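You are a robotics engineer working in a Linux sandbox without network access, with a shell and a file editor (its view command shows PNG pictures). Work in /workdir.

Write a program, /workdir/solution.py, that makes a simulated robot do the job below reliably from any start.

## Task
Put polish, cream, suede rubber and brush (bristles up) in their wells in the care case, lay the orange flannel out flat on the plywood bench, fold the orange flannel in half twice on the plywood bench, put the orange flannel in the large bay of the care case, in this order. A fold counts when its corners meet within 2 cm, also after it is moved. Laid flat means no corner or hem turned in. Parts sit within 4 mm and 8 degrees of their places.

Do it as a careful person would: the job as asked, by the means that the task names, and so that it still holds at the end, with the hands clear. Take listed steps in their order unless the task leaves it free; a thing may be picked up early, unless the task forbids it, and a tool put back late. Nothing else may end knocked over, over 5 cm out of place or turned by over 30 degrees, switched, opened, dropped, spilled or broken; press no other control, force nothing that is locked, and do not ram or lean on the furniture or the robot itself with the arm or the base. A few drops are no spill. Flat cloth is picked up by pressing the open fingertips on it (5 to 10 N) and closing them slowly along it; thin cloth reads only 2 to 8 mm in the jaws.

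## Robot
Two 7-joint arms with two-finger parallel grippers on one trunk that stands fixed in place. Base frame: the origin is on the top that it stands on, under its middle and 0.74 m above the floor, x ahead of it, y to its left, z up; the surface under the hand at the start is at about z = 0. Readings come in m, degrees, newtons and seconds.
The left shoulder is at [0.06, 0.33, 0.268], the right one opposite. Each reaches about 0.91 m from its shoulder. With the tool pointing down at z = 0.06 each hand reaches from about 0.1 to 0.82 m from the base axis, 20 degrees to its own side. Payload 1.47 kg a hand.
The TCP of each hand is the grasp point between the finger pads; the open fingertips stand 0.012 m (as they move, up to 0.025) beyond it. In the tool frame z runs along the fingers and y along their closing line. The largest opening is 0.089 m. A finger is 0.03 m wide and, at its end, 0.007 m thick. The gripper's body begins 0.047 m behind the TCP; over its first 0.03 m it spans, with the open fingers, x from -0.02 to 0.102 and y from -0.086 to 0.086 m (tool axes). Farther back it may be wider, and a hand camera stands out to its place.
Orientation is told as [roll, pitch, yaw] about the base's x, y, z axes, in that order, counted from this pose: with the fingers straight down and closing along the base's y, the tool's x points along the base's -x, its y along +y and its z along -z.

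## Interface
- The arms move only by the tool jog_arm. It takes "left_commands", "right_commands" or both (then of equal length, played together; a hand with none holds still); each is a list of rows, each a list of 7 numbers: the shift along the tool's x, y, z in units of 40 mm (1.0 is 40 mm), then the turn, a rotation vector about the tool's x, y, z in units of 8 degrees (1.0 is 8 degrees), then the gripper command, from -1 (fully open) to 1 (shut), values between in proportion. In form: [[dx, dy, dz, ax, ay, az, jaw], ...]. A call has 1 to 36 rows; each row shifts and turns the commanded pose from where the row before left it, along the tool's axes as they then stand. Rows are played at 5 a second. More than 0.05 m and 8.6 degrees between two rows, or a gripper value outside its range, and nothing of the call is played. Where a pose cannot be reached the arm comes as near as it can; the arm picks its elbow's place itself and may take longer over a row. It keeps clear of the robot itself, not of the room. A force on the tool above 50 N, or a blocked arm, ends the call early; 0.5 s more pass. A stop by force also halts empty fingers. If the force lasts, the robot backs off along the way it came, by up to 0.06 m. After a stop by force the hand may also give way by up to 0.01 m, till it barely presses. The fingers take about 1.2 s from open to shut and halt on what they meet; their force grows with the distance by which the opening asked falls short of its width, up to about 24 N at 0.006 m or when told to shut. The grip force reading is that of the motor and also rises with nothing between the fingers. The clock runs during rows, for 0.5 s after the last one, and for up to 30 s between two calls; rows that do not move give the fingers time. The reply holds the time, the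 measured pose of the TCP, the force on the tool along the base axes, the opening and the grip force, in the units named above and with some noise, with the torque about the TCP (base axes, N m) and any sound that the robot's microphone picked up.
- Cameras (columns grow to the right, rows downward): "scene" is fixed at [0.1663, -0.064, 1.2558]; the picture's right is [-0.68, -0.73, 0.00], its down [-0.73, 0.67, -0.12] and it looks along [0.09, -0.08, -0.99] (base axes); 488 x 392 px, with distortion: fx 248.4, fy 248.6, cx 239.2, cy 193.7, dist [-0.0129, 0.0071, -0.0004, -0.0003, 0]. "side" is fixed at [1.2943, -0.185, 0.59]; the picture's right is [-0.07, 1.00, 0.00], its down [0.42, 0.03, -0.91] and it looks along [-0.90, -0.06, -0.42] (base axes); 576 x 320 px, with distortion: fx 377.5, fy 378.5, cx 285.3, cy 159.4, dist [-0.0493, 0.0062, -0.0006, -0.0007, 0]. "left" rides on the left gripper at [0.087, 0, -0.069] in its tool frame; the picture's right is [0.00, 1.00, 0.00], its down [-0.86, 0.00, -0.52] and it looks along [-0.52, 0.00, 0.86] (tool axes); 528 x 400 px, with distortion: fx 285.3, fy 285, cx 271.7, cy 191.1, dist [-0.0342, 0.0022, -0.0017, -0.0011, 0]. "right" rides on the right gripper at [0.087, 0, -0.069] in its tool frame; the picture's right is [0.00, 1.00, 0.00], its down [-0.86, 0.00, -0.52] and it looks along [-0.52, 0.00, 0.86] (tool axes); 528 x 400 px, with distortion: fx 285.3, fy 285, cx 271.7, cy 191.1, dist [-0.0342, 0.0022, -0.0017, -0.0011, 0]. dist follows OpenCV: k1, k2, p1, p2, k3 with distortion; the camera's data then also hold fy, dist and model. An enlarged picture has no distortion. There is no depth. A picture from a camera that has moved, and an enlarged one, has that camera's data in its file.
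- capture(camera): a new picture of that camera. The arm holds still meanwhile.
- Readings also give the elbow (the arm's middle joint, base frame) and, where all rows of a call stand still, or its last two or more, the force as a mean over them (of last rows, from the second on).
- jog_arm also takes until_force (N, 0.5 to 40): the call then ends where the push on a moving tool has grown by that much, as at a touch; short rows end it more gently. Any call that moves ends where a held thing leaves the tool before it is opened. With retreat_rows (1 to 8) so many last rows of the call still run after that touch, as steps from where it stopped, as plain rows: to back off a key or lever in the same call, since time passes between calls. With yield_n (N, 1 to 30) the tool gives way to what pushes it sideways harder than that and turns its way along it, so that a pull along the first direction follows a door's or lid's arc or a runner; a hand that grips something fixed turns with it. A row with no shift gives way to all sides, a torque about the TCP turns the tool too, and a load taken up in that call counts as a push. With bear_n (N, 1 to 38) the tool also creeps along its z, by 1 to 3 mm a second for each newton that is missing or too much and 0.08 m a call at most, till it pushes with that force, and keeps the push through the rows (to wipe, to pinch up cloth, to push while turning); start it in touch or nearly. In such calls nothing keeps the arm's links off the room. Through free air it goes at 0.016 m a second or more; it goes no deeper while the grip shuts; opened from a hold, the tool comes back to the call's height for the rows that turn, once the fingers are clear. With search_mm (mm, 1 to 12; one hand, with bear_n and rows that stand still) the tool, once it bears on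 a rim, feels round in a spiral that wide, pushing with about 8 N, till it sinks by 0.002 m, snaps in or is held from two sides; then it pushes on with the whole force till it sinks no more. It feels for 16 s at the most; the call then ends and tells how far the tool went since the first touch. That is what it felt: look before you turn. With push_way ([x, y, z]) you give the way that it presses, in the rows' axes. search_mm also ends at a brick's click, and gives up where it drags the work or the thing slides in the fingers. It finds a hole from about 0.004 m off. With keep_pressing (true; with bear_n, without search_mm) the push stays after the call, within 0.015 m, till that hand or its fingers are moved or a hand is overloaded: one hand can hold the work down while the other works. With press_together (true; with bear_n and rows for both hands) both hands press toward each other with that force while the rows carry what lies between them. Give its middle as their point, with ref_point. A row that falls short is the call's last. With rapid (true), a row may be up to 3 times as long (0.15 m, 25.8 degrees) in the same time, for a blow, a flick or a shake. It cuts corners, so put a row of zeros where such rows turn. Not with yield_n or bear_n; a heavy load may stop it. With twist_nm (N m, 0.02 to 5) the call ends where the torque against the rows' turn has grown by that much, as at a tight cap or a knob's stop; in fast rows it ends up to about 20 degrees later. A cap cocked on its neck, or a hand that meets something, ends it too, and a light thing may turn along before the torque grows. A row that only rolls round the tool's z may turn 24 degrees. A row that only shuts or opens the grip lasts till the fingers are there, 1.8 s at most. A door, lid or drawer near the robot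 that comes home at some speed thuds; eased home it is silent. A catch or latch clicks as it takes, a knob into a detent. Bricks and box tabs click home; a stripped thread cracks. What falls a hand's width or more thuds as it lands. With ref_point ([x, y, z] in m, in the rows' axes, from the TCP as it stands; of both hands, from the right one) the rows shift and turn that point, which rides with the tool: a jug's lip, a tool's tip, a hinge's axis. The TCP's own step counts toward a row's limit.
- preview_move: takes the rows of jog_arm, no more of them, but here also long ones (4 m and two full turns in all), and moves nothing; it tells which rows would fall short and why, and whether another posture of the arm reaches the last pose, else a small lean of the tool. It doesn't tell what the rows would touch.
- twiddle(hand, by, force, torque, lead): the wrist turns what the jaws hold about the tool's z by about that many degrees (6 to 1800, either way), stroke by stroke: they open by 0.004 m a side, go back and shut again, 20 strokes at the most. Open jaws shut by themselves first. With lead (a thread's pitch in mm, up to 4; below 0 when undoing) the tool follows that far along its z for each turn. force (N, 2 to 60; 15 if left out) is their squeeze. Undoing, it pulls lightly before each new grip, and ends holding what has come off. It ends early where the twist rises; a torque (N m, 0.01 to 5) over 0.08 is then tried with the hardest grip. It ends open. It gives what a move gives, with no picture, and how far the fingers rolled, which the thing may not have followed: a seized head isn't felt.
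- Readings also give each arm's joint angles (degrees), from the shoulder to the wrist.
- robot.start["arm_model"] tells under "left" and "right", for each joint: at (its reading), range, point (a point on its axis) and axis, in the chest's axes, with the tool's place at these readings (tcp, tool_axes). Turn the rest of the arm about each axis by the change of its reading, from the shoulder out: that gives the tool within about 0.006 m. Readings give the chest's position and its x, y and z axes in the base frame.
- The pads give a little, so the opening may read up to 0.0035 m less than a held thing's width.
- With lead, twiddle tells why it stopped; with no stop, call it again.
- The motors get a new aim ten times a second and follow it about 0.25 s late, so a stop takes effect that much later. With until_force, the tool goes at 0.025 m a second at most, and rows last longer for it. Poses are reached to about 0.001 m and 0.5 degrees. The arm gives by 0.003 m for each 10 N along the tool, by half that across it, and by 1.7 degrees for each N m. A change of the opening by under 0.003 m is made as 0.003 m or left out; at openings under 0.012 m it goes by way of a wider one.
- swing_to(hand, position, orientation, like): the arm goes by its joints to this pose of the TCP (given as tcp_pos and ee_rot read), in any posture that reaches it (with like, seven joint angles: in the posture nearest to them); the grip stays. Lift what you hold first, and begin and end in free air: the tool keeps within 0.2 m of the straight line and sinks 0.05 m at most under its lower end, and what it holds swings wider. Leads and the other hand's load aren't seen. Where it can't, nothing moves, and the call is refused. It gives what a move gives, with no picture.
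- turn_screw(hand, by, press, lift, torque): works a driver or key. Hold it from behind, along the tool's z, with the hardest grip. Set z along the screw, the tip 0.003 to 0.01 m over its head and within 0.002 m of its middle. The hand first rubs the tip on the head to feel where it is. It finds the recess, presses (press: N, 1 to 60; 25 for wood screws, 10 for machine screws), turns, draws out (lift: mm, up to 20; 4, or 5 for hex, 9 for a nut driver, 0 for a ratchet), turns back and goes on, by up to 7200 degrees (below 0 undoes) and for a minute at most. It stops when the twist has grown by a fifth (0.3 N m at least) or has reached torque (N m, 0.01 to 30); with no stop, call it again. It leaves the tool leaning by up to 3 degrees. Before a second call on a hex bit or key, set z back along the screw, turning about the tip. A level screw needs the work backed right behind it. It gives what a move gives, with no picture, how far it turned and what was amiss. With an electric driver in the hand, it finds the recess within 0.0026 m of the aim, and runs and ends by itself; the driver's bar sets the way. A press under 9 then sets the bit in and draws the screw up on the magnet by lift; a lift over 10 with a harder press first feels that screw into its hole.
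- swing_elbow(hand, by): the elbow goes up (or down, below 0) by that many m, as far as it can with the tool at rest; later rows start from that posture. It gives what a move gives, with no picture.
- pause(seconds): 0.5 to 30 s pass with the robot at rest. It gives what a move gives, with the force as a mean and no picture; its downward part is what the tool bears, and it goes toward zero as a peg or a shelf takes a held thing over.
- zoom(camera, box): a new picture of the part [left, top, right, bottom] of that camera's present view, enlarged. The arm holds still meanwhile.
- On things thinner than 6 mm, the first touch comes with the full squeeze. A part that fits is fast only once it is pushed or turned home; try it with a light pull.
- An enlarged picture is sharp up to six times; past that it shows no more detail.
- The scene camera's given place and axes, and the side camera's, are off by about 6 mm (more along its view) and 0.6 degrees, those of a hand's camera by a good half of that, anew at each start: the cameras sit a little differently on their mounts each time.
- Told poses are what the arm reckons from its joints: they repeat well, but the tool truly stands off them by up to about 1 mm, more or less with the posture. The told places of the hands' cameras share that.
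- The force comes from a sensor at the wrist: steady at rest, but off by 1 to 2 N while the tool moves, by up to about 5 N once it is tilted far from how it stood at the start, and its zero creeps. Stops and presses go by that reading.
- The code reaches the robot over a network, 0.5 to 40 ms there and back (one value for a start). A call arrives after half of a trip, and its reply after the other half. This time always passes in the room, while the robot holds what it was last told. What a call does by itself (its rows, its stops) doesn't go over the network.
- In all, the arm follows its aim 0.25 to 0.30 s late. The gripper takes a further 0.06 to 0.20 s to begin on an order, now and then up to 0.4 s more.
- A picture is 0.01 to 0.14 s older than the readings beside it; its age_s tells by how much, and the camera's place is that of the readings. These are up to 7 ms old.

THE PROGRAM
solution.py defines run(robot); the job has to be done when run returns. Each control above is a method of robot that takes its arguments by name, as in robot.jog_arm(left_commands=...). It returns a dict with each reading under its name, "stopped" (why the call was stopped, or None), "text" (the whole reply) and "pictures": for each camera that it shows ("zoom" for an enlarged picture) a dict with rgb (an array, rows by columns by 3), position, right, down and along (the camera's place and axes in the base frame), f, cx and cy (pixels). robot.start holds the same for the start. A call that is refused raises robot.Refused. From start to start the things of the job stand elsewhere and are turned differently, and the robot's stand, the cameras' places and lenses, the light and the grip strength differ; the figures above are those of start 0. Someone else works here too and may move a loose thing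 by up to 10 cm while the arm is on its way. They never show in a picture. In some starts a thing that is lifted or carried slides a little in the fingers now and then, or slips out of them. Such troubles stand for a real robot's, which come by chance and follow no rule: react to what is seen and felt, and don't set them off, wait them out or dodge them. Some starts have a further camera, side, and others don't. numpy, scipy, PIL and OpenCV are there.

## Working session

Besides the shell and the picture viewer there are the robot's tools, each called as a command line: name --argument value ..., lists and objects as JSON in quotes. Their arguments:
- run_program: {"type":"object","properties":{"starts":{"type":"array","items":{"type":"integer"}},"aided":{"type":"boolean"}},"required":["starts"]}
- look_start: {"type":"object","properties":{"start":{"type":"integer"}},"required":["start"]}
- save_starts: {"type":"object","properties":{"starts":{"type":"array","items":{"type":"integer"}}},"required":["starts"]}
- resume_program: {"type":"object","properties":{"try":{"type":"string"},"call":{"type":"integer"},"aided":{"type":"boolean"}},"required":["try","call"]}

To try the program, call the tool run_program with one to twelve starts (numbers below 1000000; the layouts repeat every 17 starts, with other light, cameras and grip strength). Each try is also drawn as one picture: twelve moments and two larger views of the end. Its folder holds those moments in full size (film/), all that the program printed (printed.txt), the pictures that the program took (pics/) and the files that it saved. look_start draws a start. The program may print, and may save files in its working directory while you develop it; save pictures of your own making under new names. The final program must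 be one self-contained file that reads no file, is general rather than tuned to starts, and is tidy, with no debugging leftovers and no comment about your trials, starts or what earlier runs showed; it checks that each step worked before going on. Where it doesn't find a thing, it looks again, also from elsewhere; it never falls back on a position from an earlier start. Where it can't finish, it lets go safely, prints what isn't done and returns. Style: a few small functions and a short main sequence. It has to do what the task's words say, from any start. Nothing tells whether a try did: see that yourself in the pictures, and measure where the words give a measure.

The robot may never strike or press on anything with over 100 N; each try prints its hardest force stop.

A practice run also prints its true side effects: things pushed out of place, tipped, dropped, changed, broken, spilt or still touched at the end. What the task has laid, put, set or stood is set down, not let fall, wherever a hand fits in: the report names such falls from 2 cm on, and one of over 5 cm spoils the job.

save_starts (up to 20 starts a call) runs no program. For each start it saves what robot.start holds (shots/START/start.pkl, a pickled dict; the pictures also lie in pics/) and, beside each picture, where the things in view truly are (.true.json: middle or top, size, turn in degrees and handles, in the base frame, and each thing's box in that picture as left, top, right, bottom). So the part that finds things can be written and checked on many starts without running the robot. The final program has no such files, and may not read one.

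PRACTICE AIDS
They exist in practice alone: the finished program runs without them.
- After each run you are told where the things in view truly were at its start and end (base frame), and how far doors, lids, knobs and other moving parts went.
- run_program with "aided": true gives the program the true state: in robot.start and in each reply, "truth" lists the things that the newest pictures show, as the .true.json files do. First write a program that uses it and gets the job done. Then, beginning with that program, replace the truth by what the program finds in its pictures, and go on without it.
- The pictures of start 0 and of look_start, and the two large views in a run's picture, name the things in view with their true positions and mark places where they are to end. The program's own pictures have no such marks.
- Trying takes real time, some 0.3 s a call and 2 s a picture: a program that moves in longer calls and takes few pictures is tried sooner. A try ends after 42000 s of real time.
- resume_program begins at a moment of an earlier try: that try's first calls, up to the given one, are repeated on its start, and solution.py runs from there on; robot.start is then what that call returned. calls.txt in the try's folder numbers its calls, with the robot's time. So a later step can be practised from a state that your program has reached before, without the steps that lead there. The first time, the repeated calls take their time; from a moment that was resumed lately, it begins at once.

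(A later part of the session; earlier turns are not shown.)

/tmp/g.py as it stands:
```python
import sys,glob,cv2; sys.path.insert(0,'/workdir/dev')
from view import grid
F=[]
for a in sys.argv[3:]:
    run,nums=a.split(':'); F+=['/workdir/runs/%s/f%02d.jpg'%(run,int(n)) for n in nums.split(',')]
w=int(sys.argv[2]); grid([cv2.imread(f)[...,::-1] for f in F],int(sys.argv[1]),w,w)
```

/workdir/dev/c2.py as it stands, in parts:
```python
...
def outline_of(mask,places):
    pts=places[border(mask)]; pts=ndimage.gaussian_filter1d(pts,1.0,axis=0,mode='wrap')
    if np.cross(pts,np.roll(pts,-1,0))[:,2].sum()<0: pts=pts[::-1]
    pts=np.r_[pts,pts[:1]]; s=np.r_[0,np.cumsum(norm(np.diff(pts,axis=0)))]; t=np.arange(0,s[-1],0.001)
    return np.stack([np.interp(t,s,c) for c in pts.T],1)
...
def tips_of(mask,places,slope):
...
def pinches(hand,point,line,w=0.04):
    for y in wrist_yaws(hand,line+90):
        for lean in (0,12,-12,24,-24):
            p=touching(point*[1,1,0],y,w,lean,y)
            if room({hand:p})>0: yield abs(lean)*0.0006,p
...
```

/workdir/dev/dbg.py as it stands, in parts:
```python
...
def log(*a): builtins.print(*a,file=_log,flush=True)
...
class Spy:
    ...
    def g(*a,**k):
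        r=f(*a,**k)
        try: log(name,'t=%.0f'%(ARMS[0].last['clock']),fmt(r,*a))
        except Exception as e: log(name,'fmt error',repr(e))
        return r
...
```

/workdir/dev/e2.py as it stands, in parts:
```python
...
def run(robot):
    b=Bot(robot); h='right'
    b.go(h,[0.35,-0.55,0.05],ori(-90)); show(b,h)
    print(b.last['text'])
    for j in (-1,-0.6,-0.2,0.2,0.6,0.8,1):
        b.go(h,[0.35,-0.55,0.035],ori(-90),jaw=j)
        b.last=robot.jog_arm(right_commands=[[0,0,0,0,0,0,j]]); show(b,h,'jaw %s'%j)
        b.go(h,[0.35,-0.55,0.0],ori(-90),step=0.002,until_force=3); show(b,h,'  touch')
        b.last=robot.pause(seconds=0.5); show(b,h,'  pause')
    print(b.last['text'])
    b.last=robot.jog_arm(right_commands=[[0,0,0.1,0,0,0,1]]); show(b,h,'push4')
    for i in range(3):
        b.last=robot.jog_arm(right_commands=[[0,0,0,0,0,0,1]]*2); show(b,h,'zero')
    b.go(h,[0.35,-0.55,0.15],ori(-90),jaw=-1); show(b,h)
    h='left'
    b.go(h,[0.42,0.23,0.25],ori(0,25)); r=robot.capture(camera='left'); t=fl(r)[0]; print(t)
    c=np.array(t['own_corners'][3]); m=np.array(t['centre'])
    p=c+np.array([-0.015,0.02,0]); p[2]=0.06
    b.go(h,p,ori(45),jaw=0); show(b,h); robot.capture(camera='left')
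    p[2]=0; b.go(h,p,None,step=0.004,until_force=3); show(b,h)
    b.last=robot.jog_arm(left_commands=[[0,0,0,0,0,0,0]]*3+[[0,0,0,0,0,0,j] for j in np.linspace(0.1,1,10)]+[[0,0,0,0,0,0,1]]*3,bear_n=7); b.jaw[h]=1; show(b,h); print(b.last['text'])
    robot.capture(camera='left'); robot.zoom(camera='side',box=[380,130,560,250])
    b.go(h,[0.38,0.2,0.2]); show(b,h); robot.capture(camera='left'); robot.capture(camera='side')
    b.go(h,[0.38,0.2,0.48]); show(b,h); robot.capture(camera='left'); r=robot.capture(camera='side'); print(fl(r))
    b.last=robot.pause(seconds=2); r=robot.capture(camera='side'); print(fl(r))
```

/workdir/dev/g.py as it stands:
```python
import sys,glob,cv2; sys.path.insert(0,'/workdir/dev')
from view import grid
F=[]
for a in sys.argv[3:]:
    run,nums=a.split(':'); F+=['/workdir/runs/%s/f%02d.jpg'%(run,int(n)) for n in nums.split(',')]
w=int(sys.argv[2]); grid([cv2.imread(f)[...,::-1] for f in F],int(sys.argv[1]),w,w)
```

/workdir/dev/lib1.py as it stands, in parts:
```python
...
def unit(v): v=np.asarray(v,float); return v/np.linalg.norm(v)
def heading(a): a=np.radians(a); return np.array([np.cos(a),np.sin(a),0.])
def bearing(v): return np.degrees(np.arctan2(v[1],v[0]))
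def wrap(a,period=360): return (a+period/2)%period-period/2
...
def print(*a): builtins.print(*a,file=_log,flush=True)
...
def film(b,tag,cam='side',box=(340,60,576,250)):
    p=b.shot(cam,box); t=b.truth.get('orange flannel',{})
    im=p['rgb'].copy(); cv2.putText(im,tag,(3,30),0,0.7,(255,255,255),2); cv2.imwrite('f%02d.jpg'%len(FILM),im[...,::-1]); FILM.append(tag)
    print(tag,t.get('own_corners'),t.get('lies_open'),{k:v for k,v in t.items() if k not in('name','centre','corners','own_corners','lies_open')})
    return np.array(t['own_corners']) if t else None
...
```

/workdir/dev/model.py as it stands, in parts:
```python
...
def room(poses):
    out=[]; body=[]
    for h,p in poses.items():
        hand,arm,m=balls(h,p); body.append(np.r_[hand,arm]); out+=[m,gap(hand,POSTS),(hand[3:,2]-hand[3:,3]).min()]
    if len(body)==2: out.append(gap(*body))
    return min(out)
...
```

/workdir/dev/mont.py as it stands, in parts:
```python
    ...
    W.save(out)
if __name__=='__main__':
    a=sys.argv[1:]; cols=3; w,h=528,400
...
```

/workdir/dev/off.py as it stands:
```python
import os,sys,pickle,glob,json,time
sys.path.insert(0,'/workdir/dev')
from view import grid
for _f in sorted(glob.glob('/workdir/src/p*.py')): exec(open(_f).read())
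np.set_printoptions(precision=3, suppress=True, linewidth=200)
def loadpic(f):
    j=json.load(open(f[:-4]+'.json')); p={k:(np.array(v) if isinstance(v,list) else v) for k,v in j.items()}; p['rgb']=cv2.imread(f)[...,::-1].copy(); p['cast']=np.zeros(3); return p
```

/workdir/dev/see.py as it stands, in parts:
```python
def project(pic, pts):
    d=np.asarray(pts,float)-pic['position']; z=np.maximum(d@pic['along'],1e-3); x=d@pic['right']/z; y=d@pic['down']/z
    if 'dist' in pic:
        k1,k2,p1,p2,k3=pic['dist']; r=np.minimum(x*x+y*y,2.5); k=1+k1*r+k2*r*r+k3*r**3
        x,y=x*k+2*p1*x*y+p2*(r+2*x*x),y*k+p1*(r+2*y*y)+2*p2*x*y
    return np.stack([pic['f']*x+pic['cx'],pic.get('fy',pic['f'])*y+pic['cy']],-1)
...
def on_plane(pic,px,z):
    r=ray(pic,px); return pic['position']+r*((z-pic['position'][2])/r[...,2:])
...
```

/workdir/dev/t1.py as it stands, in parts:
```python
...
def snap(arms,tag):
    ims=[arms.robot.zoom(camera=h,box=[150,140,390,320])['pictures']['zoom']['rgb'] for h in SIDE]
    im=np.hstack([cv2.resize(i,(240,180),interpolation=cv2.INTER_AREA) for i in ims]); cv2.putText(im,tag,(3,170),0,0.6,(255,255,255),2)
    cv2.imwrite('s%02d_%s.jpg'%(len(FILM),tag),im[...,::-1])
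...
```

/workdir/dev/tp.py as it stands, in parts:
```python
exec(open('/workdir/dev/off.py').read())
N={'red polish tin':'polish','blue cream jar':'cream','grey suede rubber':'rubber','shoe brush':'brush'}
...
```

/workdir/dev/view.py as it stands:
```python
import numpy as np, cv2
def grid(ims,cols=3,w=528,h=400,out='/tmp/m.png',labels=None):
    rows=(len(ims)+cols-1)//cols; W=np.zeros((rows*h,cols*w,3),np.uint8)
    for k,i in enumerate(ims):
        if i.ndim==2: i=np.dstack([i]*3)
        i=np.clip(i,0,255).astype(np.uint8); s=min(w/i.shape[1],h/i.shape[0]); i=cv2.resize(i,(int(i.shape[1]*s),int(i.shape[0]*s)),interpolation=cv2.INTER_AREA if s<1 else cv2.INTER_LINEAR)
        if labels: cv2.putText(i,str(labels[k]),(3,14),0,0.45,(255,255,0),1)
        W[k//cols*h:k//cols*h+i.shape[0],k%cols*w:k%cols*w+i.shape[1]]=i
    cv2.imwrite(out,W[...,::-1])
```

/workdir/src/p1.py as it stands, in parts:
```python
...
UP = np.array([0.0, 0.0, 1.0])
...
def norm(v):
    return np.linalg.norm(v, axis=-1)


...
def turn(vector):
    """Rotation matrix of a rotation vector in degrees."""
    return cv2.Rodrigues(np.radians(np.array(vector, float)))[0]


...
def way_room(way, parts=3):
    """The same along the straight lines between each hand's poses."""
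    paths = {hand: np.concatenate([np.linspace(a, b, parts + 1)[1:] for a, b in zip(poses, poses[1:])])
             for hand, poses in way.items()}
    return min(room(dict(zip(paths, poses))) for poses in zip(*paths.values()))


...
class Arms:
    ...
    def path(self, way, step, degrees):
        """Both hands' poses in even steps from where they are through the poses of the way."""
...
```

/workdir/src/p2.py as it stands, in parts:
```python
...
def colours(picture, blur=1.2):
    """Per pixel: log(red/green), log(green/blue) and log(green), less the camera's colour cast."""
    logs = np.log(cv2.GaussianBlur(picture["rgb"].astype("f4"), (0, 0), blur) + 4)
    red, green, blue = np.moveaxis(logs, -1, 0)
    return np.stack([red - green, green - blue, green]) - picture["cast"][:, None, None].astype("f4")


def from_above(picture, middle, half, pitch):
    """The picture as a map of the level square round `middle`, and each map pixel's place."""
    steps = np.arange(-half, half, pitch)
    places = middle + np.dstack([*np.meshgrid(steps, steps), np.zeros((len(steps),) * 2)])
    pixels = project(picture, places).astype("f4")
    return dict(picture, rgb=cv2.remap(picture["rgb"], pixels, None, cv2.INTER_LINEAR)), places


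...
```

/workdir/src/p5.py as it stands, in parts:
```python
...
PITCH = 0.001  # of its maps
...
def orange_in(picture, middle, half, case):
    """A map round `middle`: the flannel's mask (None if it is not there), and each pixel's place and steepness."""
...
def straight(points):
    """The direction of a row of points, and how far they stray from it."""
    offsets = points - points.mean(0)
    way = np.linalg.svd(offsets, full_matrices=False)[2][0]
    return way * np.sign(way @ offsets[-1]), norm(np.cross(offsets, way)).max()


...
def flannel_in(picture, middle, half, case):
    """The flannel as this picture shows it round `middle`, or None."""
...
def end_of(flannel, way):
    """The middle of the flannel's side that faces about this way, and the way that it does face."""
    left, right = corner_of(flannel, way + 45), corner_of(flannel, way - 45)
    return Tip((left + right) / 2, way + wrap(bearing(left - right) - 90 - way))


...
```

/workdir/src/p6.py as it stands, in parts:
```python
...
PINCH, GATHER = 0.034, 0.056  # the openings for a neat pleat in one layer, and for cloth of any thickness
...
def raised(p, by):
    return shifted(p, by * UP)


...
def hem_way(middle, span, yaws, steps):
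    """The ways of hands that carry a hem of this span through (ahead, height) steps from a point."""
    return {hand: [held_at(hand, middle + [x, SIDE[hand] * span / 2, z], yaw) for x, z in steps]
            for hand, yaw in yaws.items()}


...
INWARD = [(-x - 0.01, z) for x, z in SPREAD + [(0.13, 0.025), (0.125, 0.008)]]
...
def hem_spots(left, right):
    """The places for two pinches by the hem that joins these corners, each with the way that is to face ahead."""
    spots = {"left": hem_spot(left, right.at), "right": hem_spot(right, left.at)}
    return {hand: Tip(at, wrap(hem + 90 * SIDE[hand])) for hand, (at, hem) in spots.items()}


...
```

```bash
cd /workdir && cp -r src /tmp/src_059 && mkdir -p bak && cp -r /tmp/src_056 /tmp/src_059 bak/ && python dev/g.py 7 270 059_start3:1,2,3,4,5,6,7 059_start4:1,2,3,4,5,6,7 059_start16:1,2,3,4,9,10,11 059_start9:1,2,3,4,5,7 059_start13:5
```

```text
(no output)
```

View /tmp/m.png

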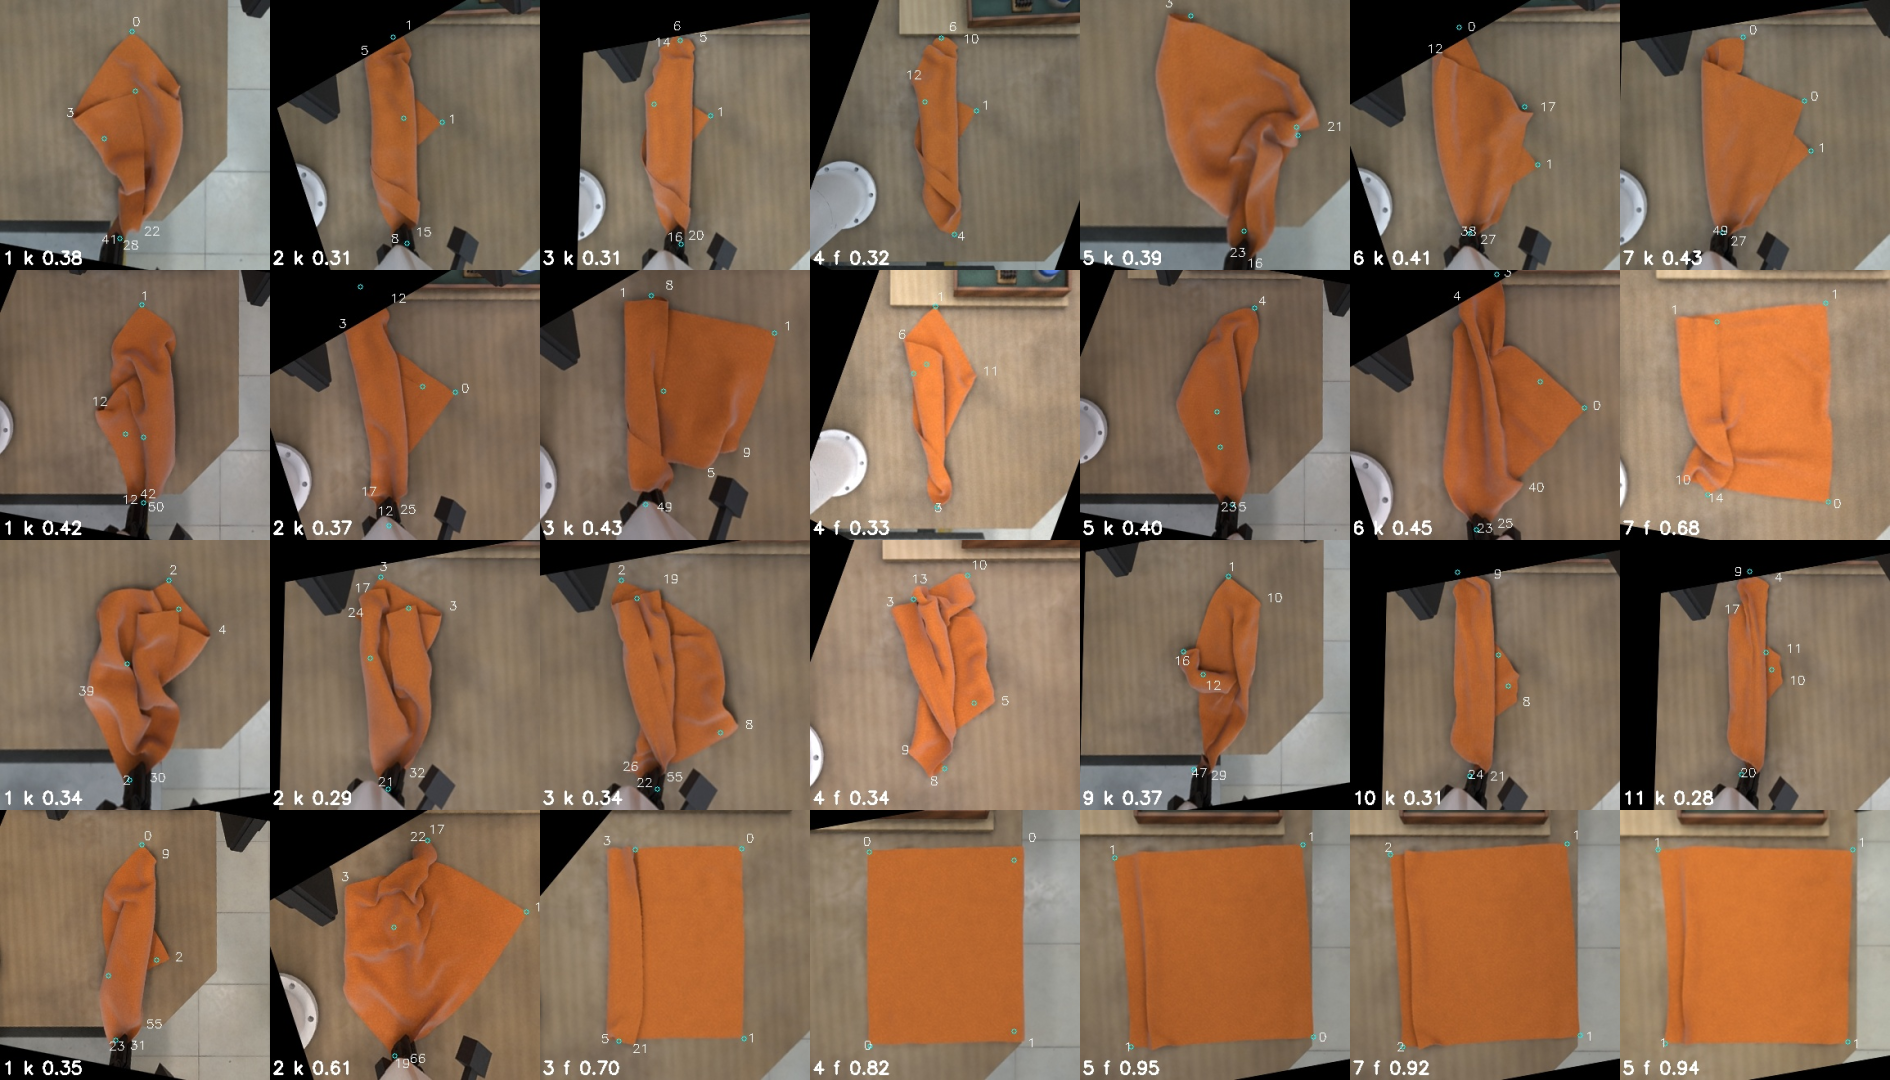

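```bash
cd /workdir && cat > dev/heaps.py <<'EOF'
exec(open('/workdir/dev/off.py').read())
import re
H={}
for f in sorted(glob.glob('/workdir/runs/0[45]*_start*/top_00f.pkl')):
    run,n=re.search(r'(\d+)_start(\d+)',f).groups()
    d=pickle.load(open(f,'rb'))
    if d[1] and d[1]['lies_open']<0.35 and int(run) in (47,50,52,55,56,57,59): H.setdefault(int(n)%17,[]).append((f,)+tuple(d))
def fl(p,t,m):
    c=np.array([0.392,-0.3,0]); return flannel_in(p,m,0.3,c)
def draw(p,t,r,half=0.135,px=300):
    plan,pl=from_above(p,r.middle+0.002*UP,half,2*half/px); im=plan['rgb'].copy(); P=lambda q:tuple(((q-pl[0,0])[:2]/(2*half/px)).round().astype(int).tolist())
    C=np.array(t['own_corners'])
    for i,k in enumerate(on_plane(p,project(p,C),0.002)): cv2.circle(im,P(k),3,(0,255,255),1); cv2.putText(im,'abcd'[i],P(k+[0.004,0,0]),0,0.5,(0,255,255),1)
    for q in r.tips[:6]: cv2.putText(im,'%.0f'%q.doubt,P(q.at-0.014*heading(q.into)-[0.005,0,0]),0,0.45,(255,255,255),1)
    return im,P
if __name__=='__main__':
    print({k:len(v) for k,v in sorted(H.items())}); ims=[]
    for k in sorted(H):
        f,p,t,m=H[k][-1][:4]; r=fl(p,t,m); im,P=draw(p,t,r); cv2.putText(im,'%d (%.2f %.2f)'%(k,*r.middle[:2]),(3,292),0,0.6,(255,255,255),2); ims.append(im)
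    grid(ims,6,300,300)
EOF
python dev/heaps.py
```

```text
{0: 3, 1: 3, 2: 7, 3: 8, 4: 4, 5: 8, 6: 4, 7: 2, 8: 9, 9: 4, 10: 3, 11: 4, 12: 2, 13: 3, 14: 3, 15: 4, 16: 3}
```

View /tmp/m.png

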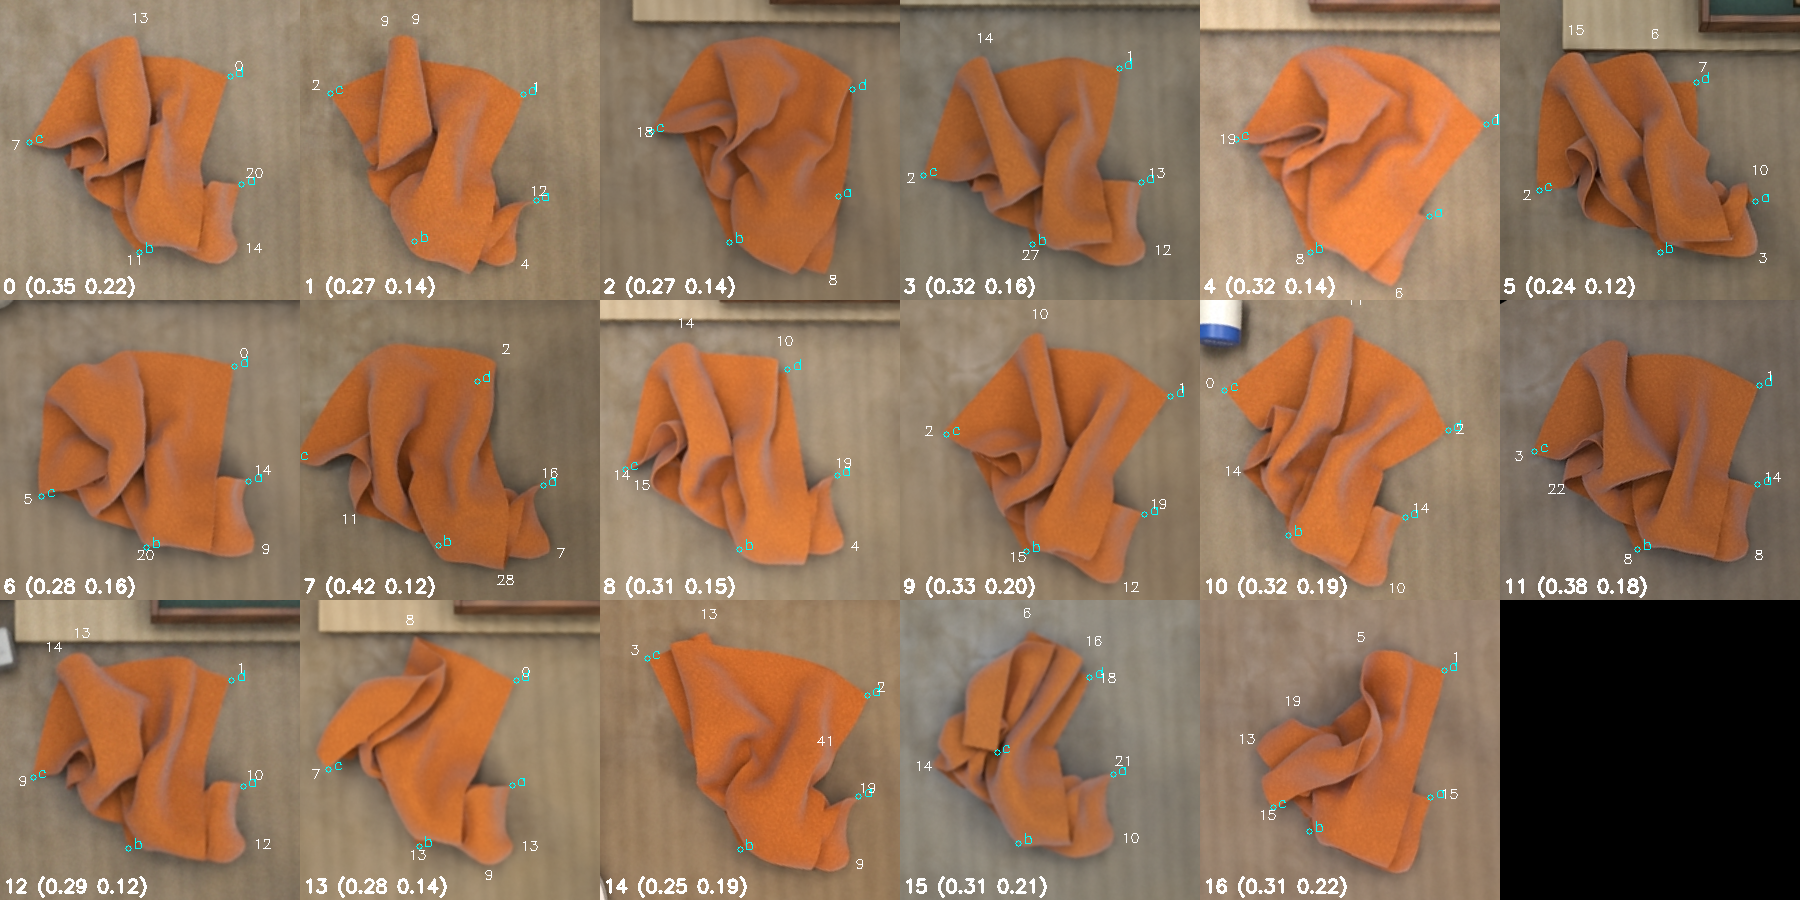

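```bash
cd /workdir && cat > dev/f2.py <<'EOF'
exec(open('/workdir/dev/off.py').read())
import re
R=turn(45*UP)
for d in sorted(glob.glob('/workdir/runs/%s_start*'%(sys.argv[1] if len(sys.argv)>1 else '0[456]*'))):
    if not os.path.exists(d+'/log.txt'): continue
    L=open(d+'/log.txt').read()
    for m in re.finditer(r'^#(\d+) f t\d+ (\[\d+, \d+\])[^\n]*top-low[^\n]*\n   faces (\S+)[^\n]*\n(?:  snap[^\n]*\n)*#(\d+) f t\d+ (\[\d+, \d+\])[^\n]* G (\d+)',L,re.M):
        try: (p0,t0,m0),(p1,t1,m1)=(pickle.load(open(d+'/top_%02df.pkl'%int(k),'rb'))[:3] for k in (m[1],m[4]))
        except Exception as e: continue
        s=re.search(r'^site \[(.*?)\] edge err out/along \[(.*?)\]',L,re.M)
        if not s: continue
        case=[float(x) for x in s[1].split()]; c=np.array([min((0.392,0.442),key=lambda x:abs(x-case[0])),min((-0.16,-0.21),key=lambda y:abs(y+0.1-case[1])),0]); edge=c+[0.1005,0.5675,0]
        A,B=((np.array(t['own_corners'])-edge)@R*1000 for t in (t0,t1)); o=np.argsort(A[:,0]); st,fl_=o[:2],o[2:]
        f=flannel_in(p0,m0,0.3,np.array(case)); hem,far=end_of(f,45),end_of(f,225)
        print(d[-11:].lstrip('/s'),'ee',s[2].split()[0],m[2],m[5],'G',m[6],'seen %.0f %.0f'%tuple(1000*(q.at-edge)@R[:,0] for q in (hem,far)),'ang %.1f %.1f'%(hem.into-45,wrap(far.into-225)),'hem',A[fl_][:,[0,2]].round().astype(int).tolist(),'far',A[st,0].round(),'>',B[st,0].round(),'flip',B[fl_][:,[0,2]].round().astype(int).tolist())
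EOF
python dev/f2.py | sed 's/\. / /g; s/\.\]/]/g; s/, /,/g'
```

```text
045_start0 ee -1.3 [301,152] [153,152] G 22 seen 17 -272 ang -3.7 3.8 hem [[17,-5],[18,5]] far [-275 -269] > [-282 -278] flip [[-269,9],[-278,4]]
045_start4 ee -1.3 [305,149] [154,153] G 19 seen 22 -275 ang -3.8 -0.2 hem [[23,-4],[23,-5]] far [-274 -266] > [-269 -264] flip [[-281,3],[-278,9]]
052_start0 ee -1.2 [297,151] [152,152] G 7 seen 14 -276 ang 1.8 -0.7 hem [[13,-1],[18,-6]] far [-277 -275] > [-283 -280] flip [[-286,6],[-286,7]]
052_start1 ee 0.2 [298,151] [154,149] G 7 seen 15 -274 ang -1.2 -0.2 hem [[19,-6],[22,-6]] far [-276 -272] > [-280 -276] flip [[-279,7],[-282,6]]
052_start14 ee 0.5 [300,152] [157,154] G 23 seen 13 -273 ang -0.6 -1.7 hem [[12,3],[17,-9]] far [-272 -261] > [-275 -267] flip [[-267,6],[-276,16]]
052_start4 ee -1.2 [299,152] [154,153] G 22 seen 15 -276 ang 2.0 0.9 hem [[11,19],[19,-7]] far [-276 -274] > [-279 -278] flip [[-284,2],[-284,21]]
052_start7 ee -0.8 [302,151] [155,152] G 15 seen 22 -274 ang 1.0 3.2 hem [[19,-2],[24,4]] far [-279 -271] > [-281 -274] flip [[-284,8],[-288,1]]
055_start10 ee -0.2 [297,150] [155,151] G 19 seen 14 -274 ang -1.5 1.1 hem [[18,-8],[23,-8]] far [-276 -267] > [-278 -271] flip [[-282,10],[-288,1]]
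055_start12 ee -1.4 [295,151] [152,152] G 7 seen 17 -272 ang 1.0 -1.2 hem [[17,-14],[23,-2]] far [-274 -272] > [-278 -275] flip [[-280,8],[-282,3]]
055_start15 ee 0.4 [296,151] [153,151] G 26 seen 16 -272 ang -1.1 2.2 hem [[16,-8],[22,-4]] far [-279 -269] > [-280 -273] flip [[-272,23],[-286,1]]
055_start6 ee -0.6 [298,152] [152,151] G 11 seen 17 -275 ang 0.6 -0.4 hem [[17,-8],[21,1]] far [-276 -269] > [-281 -276] flip [[-285,6],[-286,1]]
059_start13 ee -2.3 [296,150] [154,150] G 13 seen 13 -279 ang 1.3 -0.0 hem [[16,0],[18,2]] far [-278 -278] > [-281 -281] flip [[-293,4],[-295,1]]
059_start4 ee -1.6 [297,153] [154,152] G 18 seen 15 -277 ang 1.1 1.4 hem [[18,-5],[20,-3]] far [-276 -270] > [-283 -276] flip [[-292,7],[-293,4]]
059_start8 ee -2.2 [294,149] [152,152] G 14 seen 15 -275 ang -1.0 1.6 hem [[15,5],[21,-3]] far [-277 -272] > [-281 -276] flip [[-286,4],[-288,7]]
```

```bash
cd /workdir && cat > dev/ds.py <<'EOF'
exec(open('/workdir/dev/off.py').read())
import re
D=[]
for f in sorted(glob.glob('/workdir/runs/0[45]*_start*/top_*.pkl')):
    try: p,t,m=pickle.load(open(f,'rb'))[:3]
    except Exception: continue
    if not t or t['lies_open']>0.76 or 'cast' not in p: continue
    C=np.array(t['own_corners']); g=sorted(norm(C[i]-C[j]) for i,j in itertools.combinations(range(4),2))
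    if g[1]<0.03: continue
    mask,places,st=orange_in(p,m,0.3,np.array([0.392,-0.06,0]))
    if mask is None: continue
    o=outline_of(mask,places); inner=ndimage.binary_erosion(mask,iterations=3); tips=tips_of(o,places[inner],st[inner])
    K=on_plane(p,project(p,C),0.002); rg,gb,lg=colours(from_above(p,m,0.3,PITCH)[0],0.8)
    ys,xs=np.nonzero(mask); sl=(slice(max(0,ys.min()-25),ys.max()+25),slice(max(0,xs.min()-25),xs.max()+25))
    D.append(dict(f=f,o=o,tips=[tuple(q) for q in tips],K=K,C=C,open=t['lies_open'],org=places[sl][0,0],mask=mask[sl],st=st[sl].astype('f2'),rg=rg[sl].astype('f2'),gb=gb[sl].astype('f2'),lg=lg[sl].astype('f2')))
pickle.dump(D,open('/tmp/ds.pkl','wb')); print(len(D))
EOF
time python dev/ds.py
```

```text
bash:  3331 Killed                     python dev/ds.py

real	1m27.639s
user	1m7.242s
sys	0m14.410s
```

```bash
cd /workdir && free -m | head -2; sed -i 's/org=places\[sl\]\[0,0\],mask=mask\[sl\]/org=places[sl][0,0].copy(),mask=mask[sl].copy()/' dev/ds.py && time python dev/ds.py && cat > dev/ft.py <<'EOF'
exec(open('/workdir/dev/off.py').read())
D=pickle.load(open('/tmp/ds.pkl','rb'))
def samp(d,k,P): 
    q=(P-d['org'])[...,:2]/PITCH; return ndimage.map_coordinates(d[k],[q[...,1],q[...,0]],order=1,mode='nearest')
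X=[];Y=[];I=[]
for n,d in enumerate(D):
    for k in ('st','rg','gb','lg'): d[k]=d[k].astype('f4')
    o=d['o']; N=len(o); t=unit(np.roll(o,-4,0)-np.roll(o,4,0)); nin=np.c_[-t[:,1],t[:,0],0*t[:,0]]
    inner=ndimage.binary_erosion(d['mask'],iterations=3); yy,xx=np.nonzero(inner); PP=d['org'][:2]+np.c_[xx,yy]*PITCH; S=d['st'][inner]
    for at,into,doubt in d['tips']:
        i=np.argmin(norm((o-at)[:,:2])); E=[(i+w*np.arange(4,30))%N for w in (1,-1)]
        ways,strays=zip(*(straight(o[e]) for e in E)); ang=abs(wrap(bearing(ways[0])-bearing(ways[1])))
        E2=[(i+w*np.arange(7,28))%N for w in (1,-1)]
        rim={k:sorted(samp(d,'st',o[e]+k*0.001*nin[e]).mean() for e in E2) for k in (1,2,3,4,6,9)}
        dist=norm(PP-at[:2]); sl=[S[dist<=max(r,dist.min())].mean() for r in (0.012,0.02,0.05)]
        A=np.c_[ways[0][:2],-ways[1][:2]]; m0,m1=(o[e].mean(0)[:2] for e in E)
        s=np.linalg.lstsq(A,m1-m0,rcond=None)[0]; blunt=norm(o[:,:2]-(m0+s[0]*ways[0][:2])).min()
        sh=sorted((samp(d,'lg',o[e]-0.02*nin[e])-samp(d,'lg',o[e]-0.005*nin[e])).mean() for e in E2)
        X.append(dict(doubt=doubt,ang=abs(ang-90),stray=max(strays)*1000,s12=sl[0],s20=sl[1],s50=sl[2],blunt=blunt*1000,shadow=sh[1],**{'rim%d'%k:v[1] for k,v in rim.items()},**{'lo%d'%k:v[0] for k,v in rim.items() if k==3}))
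        Y.append(norm((d['K']-at)[:,:2]).min()); I.append(n)
Y=np.array(Y); T=Y<0.014; F=Y>0.03; print(len(Y),T.sum(),F.sum())
from scipy.stats import mannwhitneyu as U
def auc(v): return U(v[F],v[T])[0]/T.sum()/F.sum()
V={k:np.array([x[k] for x in X]) for k in X[0]}
if __name__=='__main__':
    for k,v in V.items(): print('%-7s %.3f'%(k,auc(v)),np.percentile(v[T],[25,50,75,90]),np.percentile(v[F],[10,25,50,75]))
    for a,b in ((0,1),(1,2),(2,3),(3,5),(5,8),(8,12),(12,20),(20,99)): m=(V['doubt']>=a)&(V['doubt']<b); print(a,b,m.sum(),'%.2f'%(Y[m]<0.025).mean(),end=' | ')
    pickle.dump((V,Y,I),open('/tmp/ft.pkl','wb'))
EOF
python dev/ft.py
```

```text
               total        used        free      shared  buff/cache   available
Mem:            3984         232        3853          13          45        3751
1015
5450 1964 2517
doubt   0.662 [ 1.361  5.665 15.472 26.212] [ 2.427  5.762 12.136 22.063]
ang     0.660 [ 4.3   10.419 28.086 51.053] [ 3.866 11.269 25.136 43.169]
stray   0.602 [0.582 1.492 2.9   4.156] [0.627 1.084 2.055 3.332]
s12     0.650 [0.037 0.08  0.194 0.315] [0.042 0.079 0.156 0.257]
s20     0.648 [0.033 0.079 0.173 0.279] [0.04  0.076 0.141 0.232]
s50     0.645 [0.05  0.097 0.147 0.199] [0.046 0.086 0.134 0.193]
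blunt   0.467 [0.99  1.75  2.728 4.456] [0.359 0.681 1.536 2.802]
shadow  0.551 [0.073 0.141 0.231 0.334] [0.035 0.098 0.162 0.25 ]
rim1    0.718 [0.269 0.326 0.403 0.453] [0.303 0.358 0.405 0.449]
rim2    0.700 [0.171 0.246 0.348 0.41 ] [0.212 0.277 0.338 0.398]
rim3    0.687 [0.099 0.184 0.299 0.377] [0.137 0.207 0.282 0.355]
rim4    0.677 [0.061 0.142 0.262 0.351] [0.087 0.161 0.239 0.322]
rim6    0.661 [0.038 0.105 0.218 0.322] [0.047 0.107 0.19  0.286]
rim9    0.644 [0.028 0.085 0.196 0.304] [0.028 0.076 0.162 0.265]
lo3     0.666 [0.053 0.089 0.169 0.262] [0.049 0.089 0.164 0.243]
0 1 634 0.77 | 1 2 345 0.68 | 2 3 271 0.59 | 3 5 446 0.40 | 5 8 622 0.44 | 8 12 713 0.39 | 12 20 1030 0.40 | 20 99 1389 0.39 | 
real	3m9.261s
user	2m43.832s
sys	0m26.815s
```

```bash
cd /workdir && cat > /tmp/t.py <<'EOF'
import pickle,numpy as np
from scipy.stats import mannwhitneyu as U
from scipy.optimize import minimize
np.set_printoptions(precision=2,suppress=True)
D=pickle.load(open('/tmp/ds.pkl','rb')); V,Y,I=pickle.load(open('/tmp/ft.pkl','rb'))
P=np.array([t[0] for d in D for t in d['tips']]); I=np.array(I)
isf=np.array([d['f'].endswith('f.pkl') for d in D])[I]; first=np.array(['top_00f' in d['f'] for d in D])[I]
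for name,M in (('later',isf&~first&(P[:,0]<0.535)&(P[:,0]+P[:,1]<0.885)&(P[:,1]<0.45)),('first',first)):
    T=M&(Y<0.016); F=M&(Y>0.03); print(name,T.sum(),F.sum())
    auc=lambda v:U(v[F],v[T])[0]/T.sum()/F.sum()
    print(' '.join('%s %.2f(%.2f/%.2f)'%(k,auc(v),np.median(v[T]),np.median(v[F])) for k,v in V.items()))
    for a,b in ((0,1),(1,2),(2,3),(3,5),(5,8),(8,12),(12,20),(20,99)): m=M&(V['doubt']>=a)&(V['doubt']<b); print(a,b,m.sum(),'%.2f'%(Y[m]<0.025).mean(),end=' | ')
    print()
    for nm,v in dict(a=(V['ang']/15)**2+(V['stray']/1.5)**2+(V['s20']/.1)**2+(V['rim3']/.1)**2,b=(V['ang']/20)**2+(V['stray']/2)**2+(V['rim2']/.1)**2,c=(V['ang']/20)**2+(V['stray']/2)**2+(V['s12']/.05)**2,d=(V['ang']/25)**2+(V['rim3']/.08)**2).items(): print(nm,'%.2f'%auc(v),end=' ')
    print()
EOF
python /tmp/t.py
```

```text
later 666 573
doubt 0.66(3.04/8.48) ang 0.65(7.97/23.24) stray 0.58(1.13/1.55) s12 0.69(0.06/0.11) s20 0.67(0.06/0.10) s50 0.64(0.06/0.10) blunt 0.42(1.74/1.32) shadow 0.66(0.12/0.16) rim1 0.70(0.30/0.37) rim2 0.70(0.21/0.30) rim3 0.69(0.14/0.22) rim4 0.68(0.10/0.18) rim6 0.66(0.07/0.13) rim9 0.65(0.05/0.11) lo3 0.65(0.08/0.12)
0 1 287 0.72 | 1 2 115 0.68 | 2 3 104 0.56 | 3 5 143 0.50 | 5 8 175 0.48 | 8 12 196 0.47 | 12 20 211 0.45 | 20 99 208 0.42 | 
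a 0.69 b 0.70 c 0.70 d 0.70 
first 311 251
doubt 0.59(10.04/11.81) ang 0.58(11.27/15.95) stray 0.67(1.61/2.15) s12 0.63(0.11/0.21) s20 0.62(0.13/0.19) s50 0.66(0.12/0.14) blunt 0.66(1.29/2.24) shadow 0.51(0.17/0.16) rim1 0.68(0.38/0.42) rim2 0.67(0.31/0.37) rim3 0.67(0.25/0.33) rim4 0.66(0.20/0.29) rim6 0.66(0.15/0.26) rim9 0.61(0.14/0.20) lo3 0.79(0.07/0.22)
0 1 37 1.00 | 1 2 50 0.98 | 2 3 21 1.00 | 3 5 31 0.10 | 5 8 81 0.49 | 8 12 110 0.39 | 12 20 191 0.57 | 20 99 77 0.45 | 
a 0.61 b 0.66 c 0.63 d 0.67 
```

```bash
cd /workdir && cat > /tmp/t.py <<'EOF'
__name__='x'
exec(open('/workdir/dev/heaps.py').read())
def best_room(spots,middle,steps):
    span=norm(spots['left'].at-spots['right'].at)-0.001; O={}
    for hand,spot in spots.items():
        O[hand]=[(c,[raised(p,0.08),p,raised(p,0.05),*hem_way(middle,span,{hand:p[3]-spot.into},steps)[hand]]) for c,p in pinches(hand,spot.at,spot.into,PINCH)]
    r=[(way_room({'left':a[1],'right':b[1]},2),room({'left':a[1][1],'right':b[1][1]})) for a in O['left'] for b in O['right']]
    return '%d/%d'%(1000*max(x[0] for x in r),1000*max(x[1] for x in r)) if r else 'none(%d,%d)'%(len(O['left']),len(O['right']))
for k in sorted(H):
    f,p,t,m=H[k][-1][:4]; r=fl(p,t,m); K=on_plane(p,project(p,np.array(t['own_corners'])),0.002)
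    near=lambda i:min(r.tips,key=lambda q:norm(q.at-K[i]))
    c,d=near(2),near(3); F=max(r.tips,key=lambda q:q.at[0]+q.at[1])
    mid=np.array([0.387,0.196,0])
    print(k,'cd %.0f'%(1000*norm(c.at-d.at)),'L=c',best_room(hem_spots(c,d),mid,INWARD),'L=d',best_room(hem_spots(d,c),mid,INWARD),'| dF %.0f'%(1000*norm(F.at-d.at)),best_room(hem_spots(F,d),mid,INWARD) if F is not d else '')
EOF
time python /tmp/t.py
```

```text
0 cd 185 L=c -36/19 L=d -38/34 | dF 152 3/42
1 cd 172 L=c -47/9 L=d -49/27 | dF 146 -8/20
2 cd 200 L=c -39/18 L=d -10/42 | dF 0 
3 cd 198 L=c -30/16 L=d -28/32 | dF 164 5/42
4 cd 220 L=c -36/27 L=d -16/39 | dF 163 2/36
5 cd 169 L=c -47/9 L=d -50/8 | dF 162 -4/17
6 cd 207 L=c -29/5 L=d -22/13 | dF 163 5/32
7 cd 198 L=c -30/29 L=d -27/22 | dF 176 5/42
8 cd 164 L=c -44/13 L=d -48/39 | dF 178 5/15
9 cd 203 L=c 0/6 L=d -38/19 | dF 171 5/34
10 cd 201 L=c -25/30 L=d -28/9 | dF 147 5/20
11 cd 209 L=c -35/17 L=d -14/32 | dF 149 -1/42
12 cd 194 L=c -27/19 L=d -29/21 | dF 149 5/40
13 cd 184 L=c -34/17 L=d -45/19 | dF 148 5/26
14 cd 197 L=c -41/3 L=d -24/38 | dF 149 3/19
15 cd 158 L=c -23/6 L=d -51/-8 | dF 143 5/36
16 cd 197 L=c -26/22 L=d -46/-11 | dF 118 -13/28
real	2m29.555s
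user	2m28.787s
sys	0m0.764s
```

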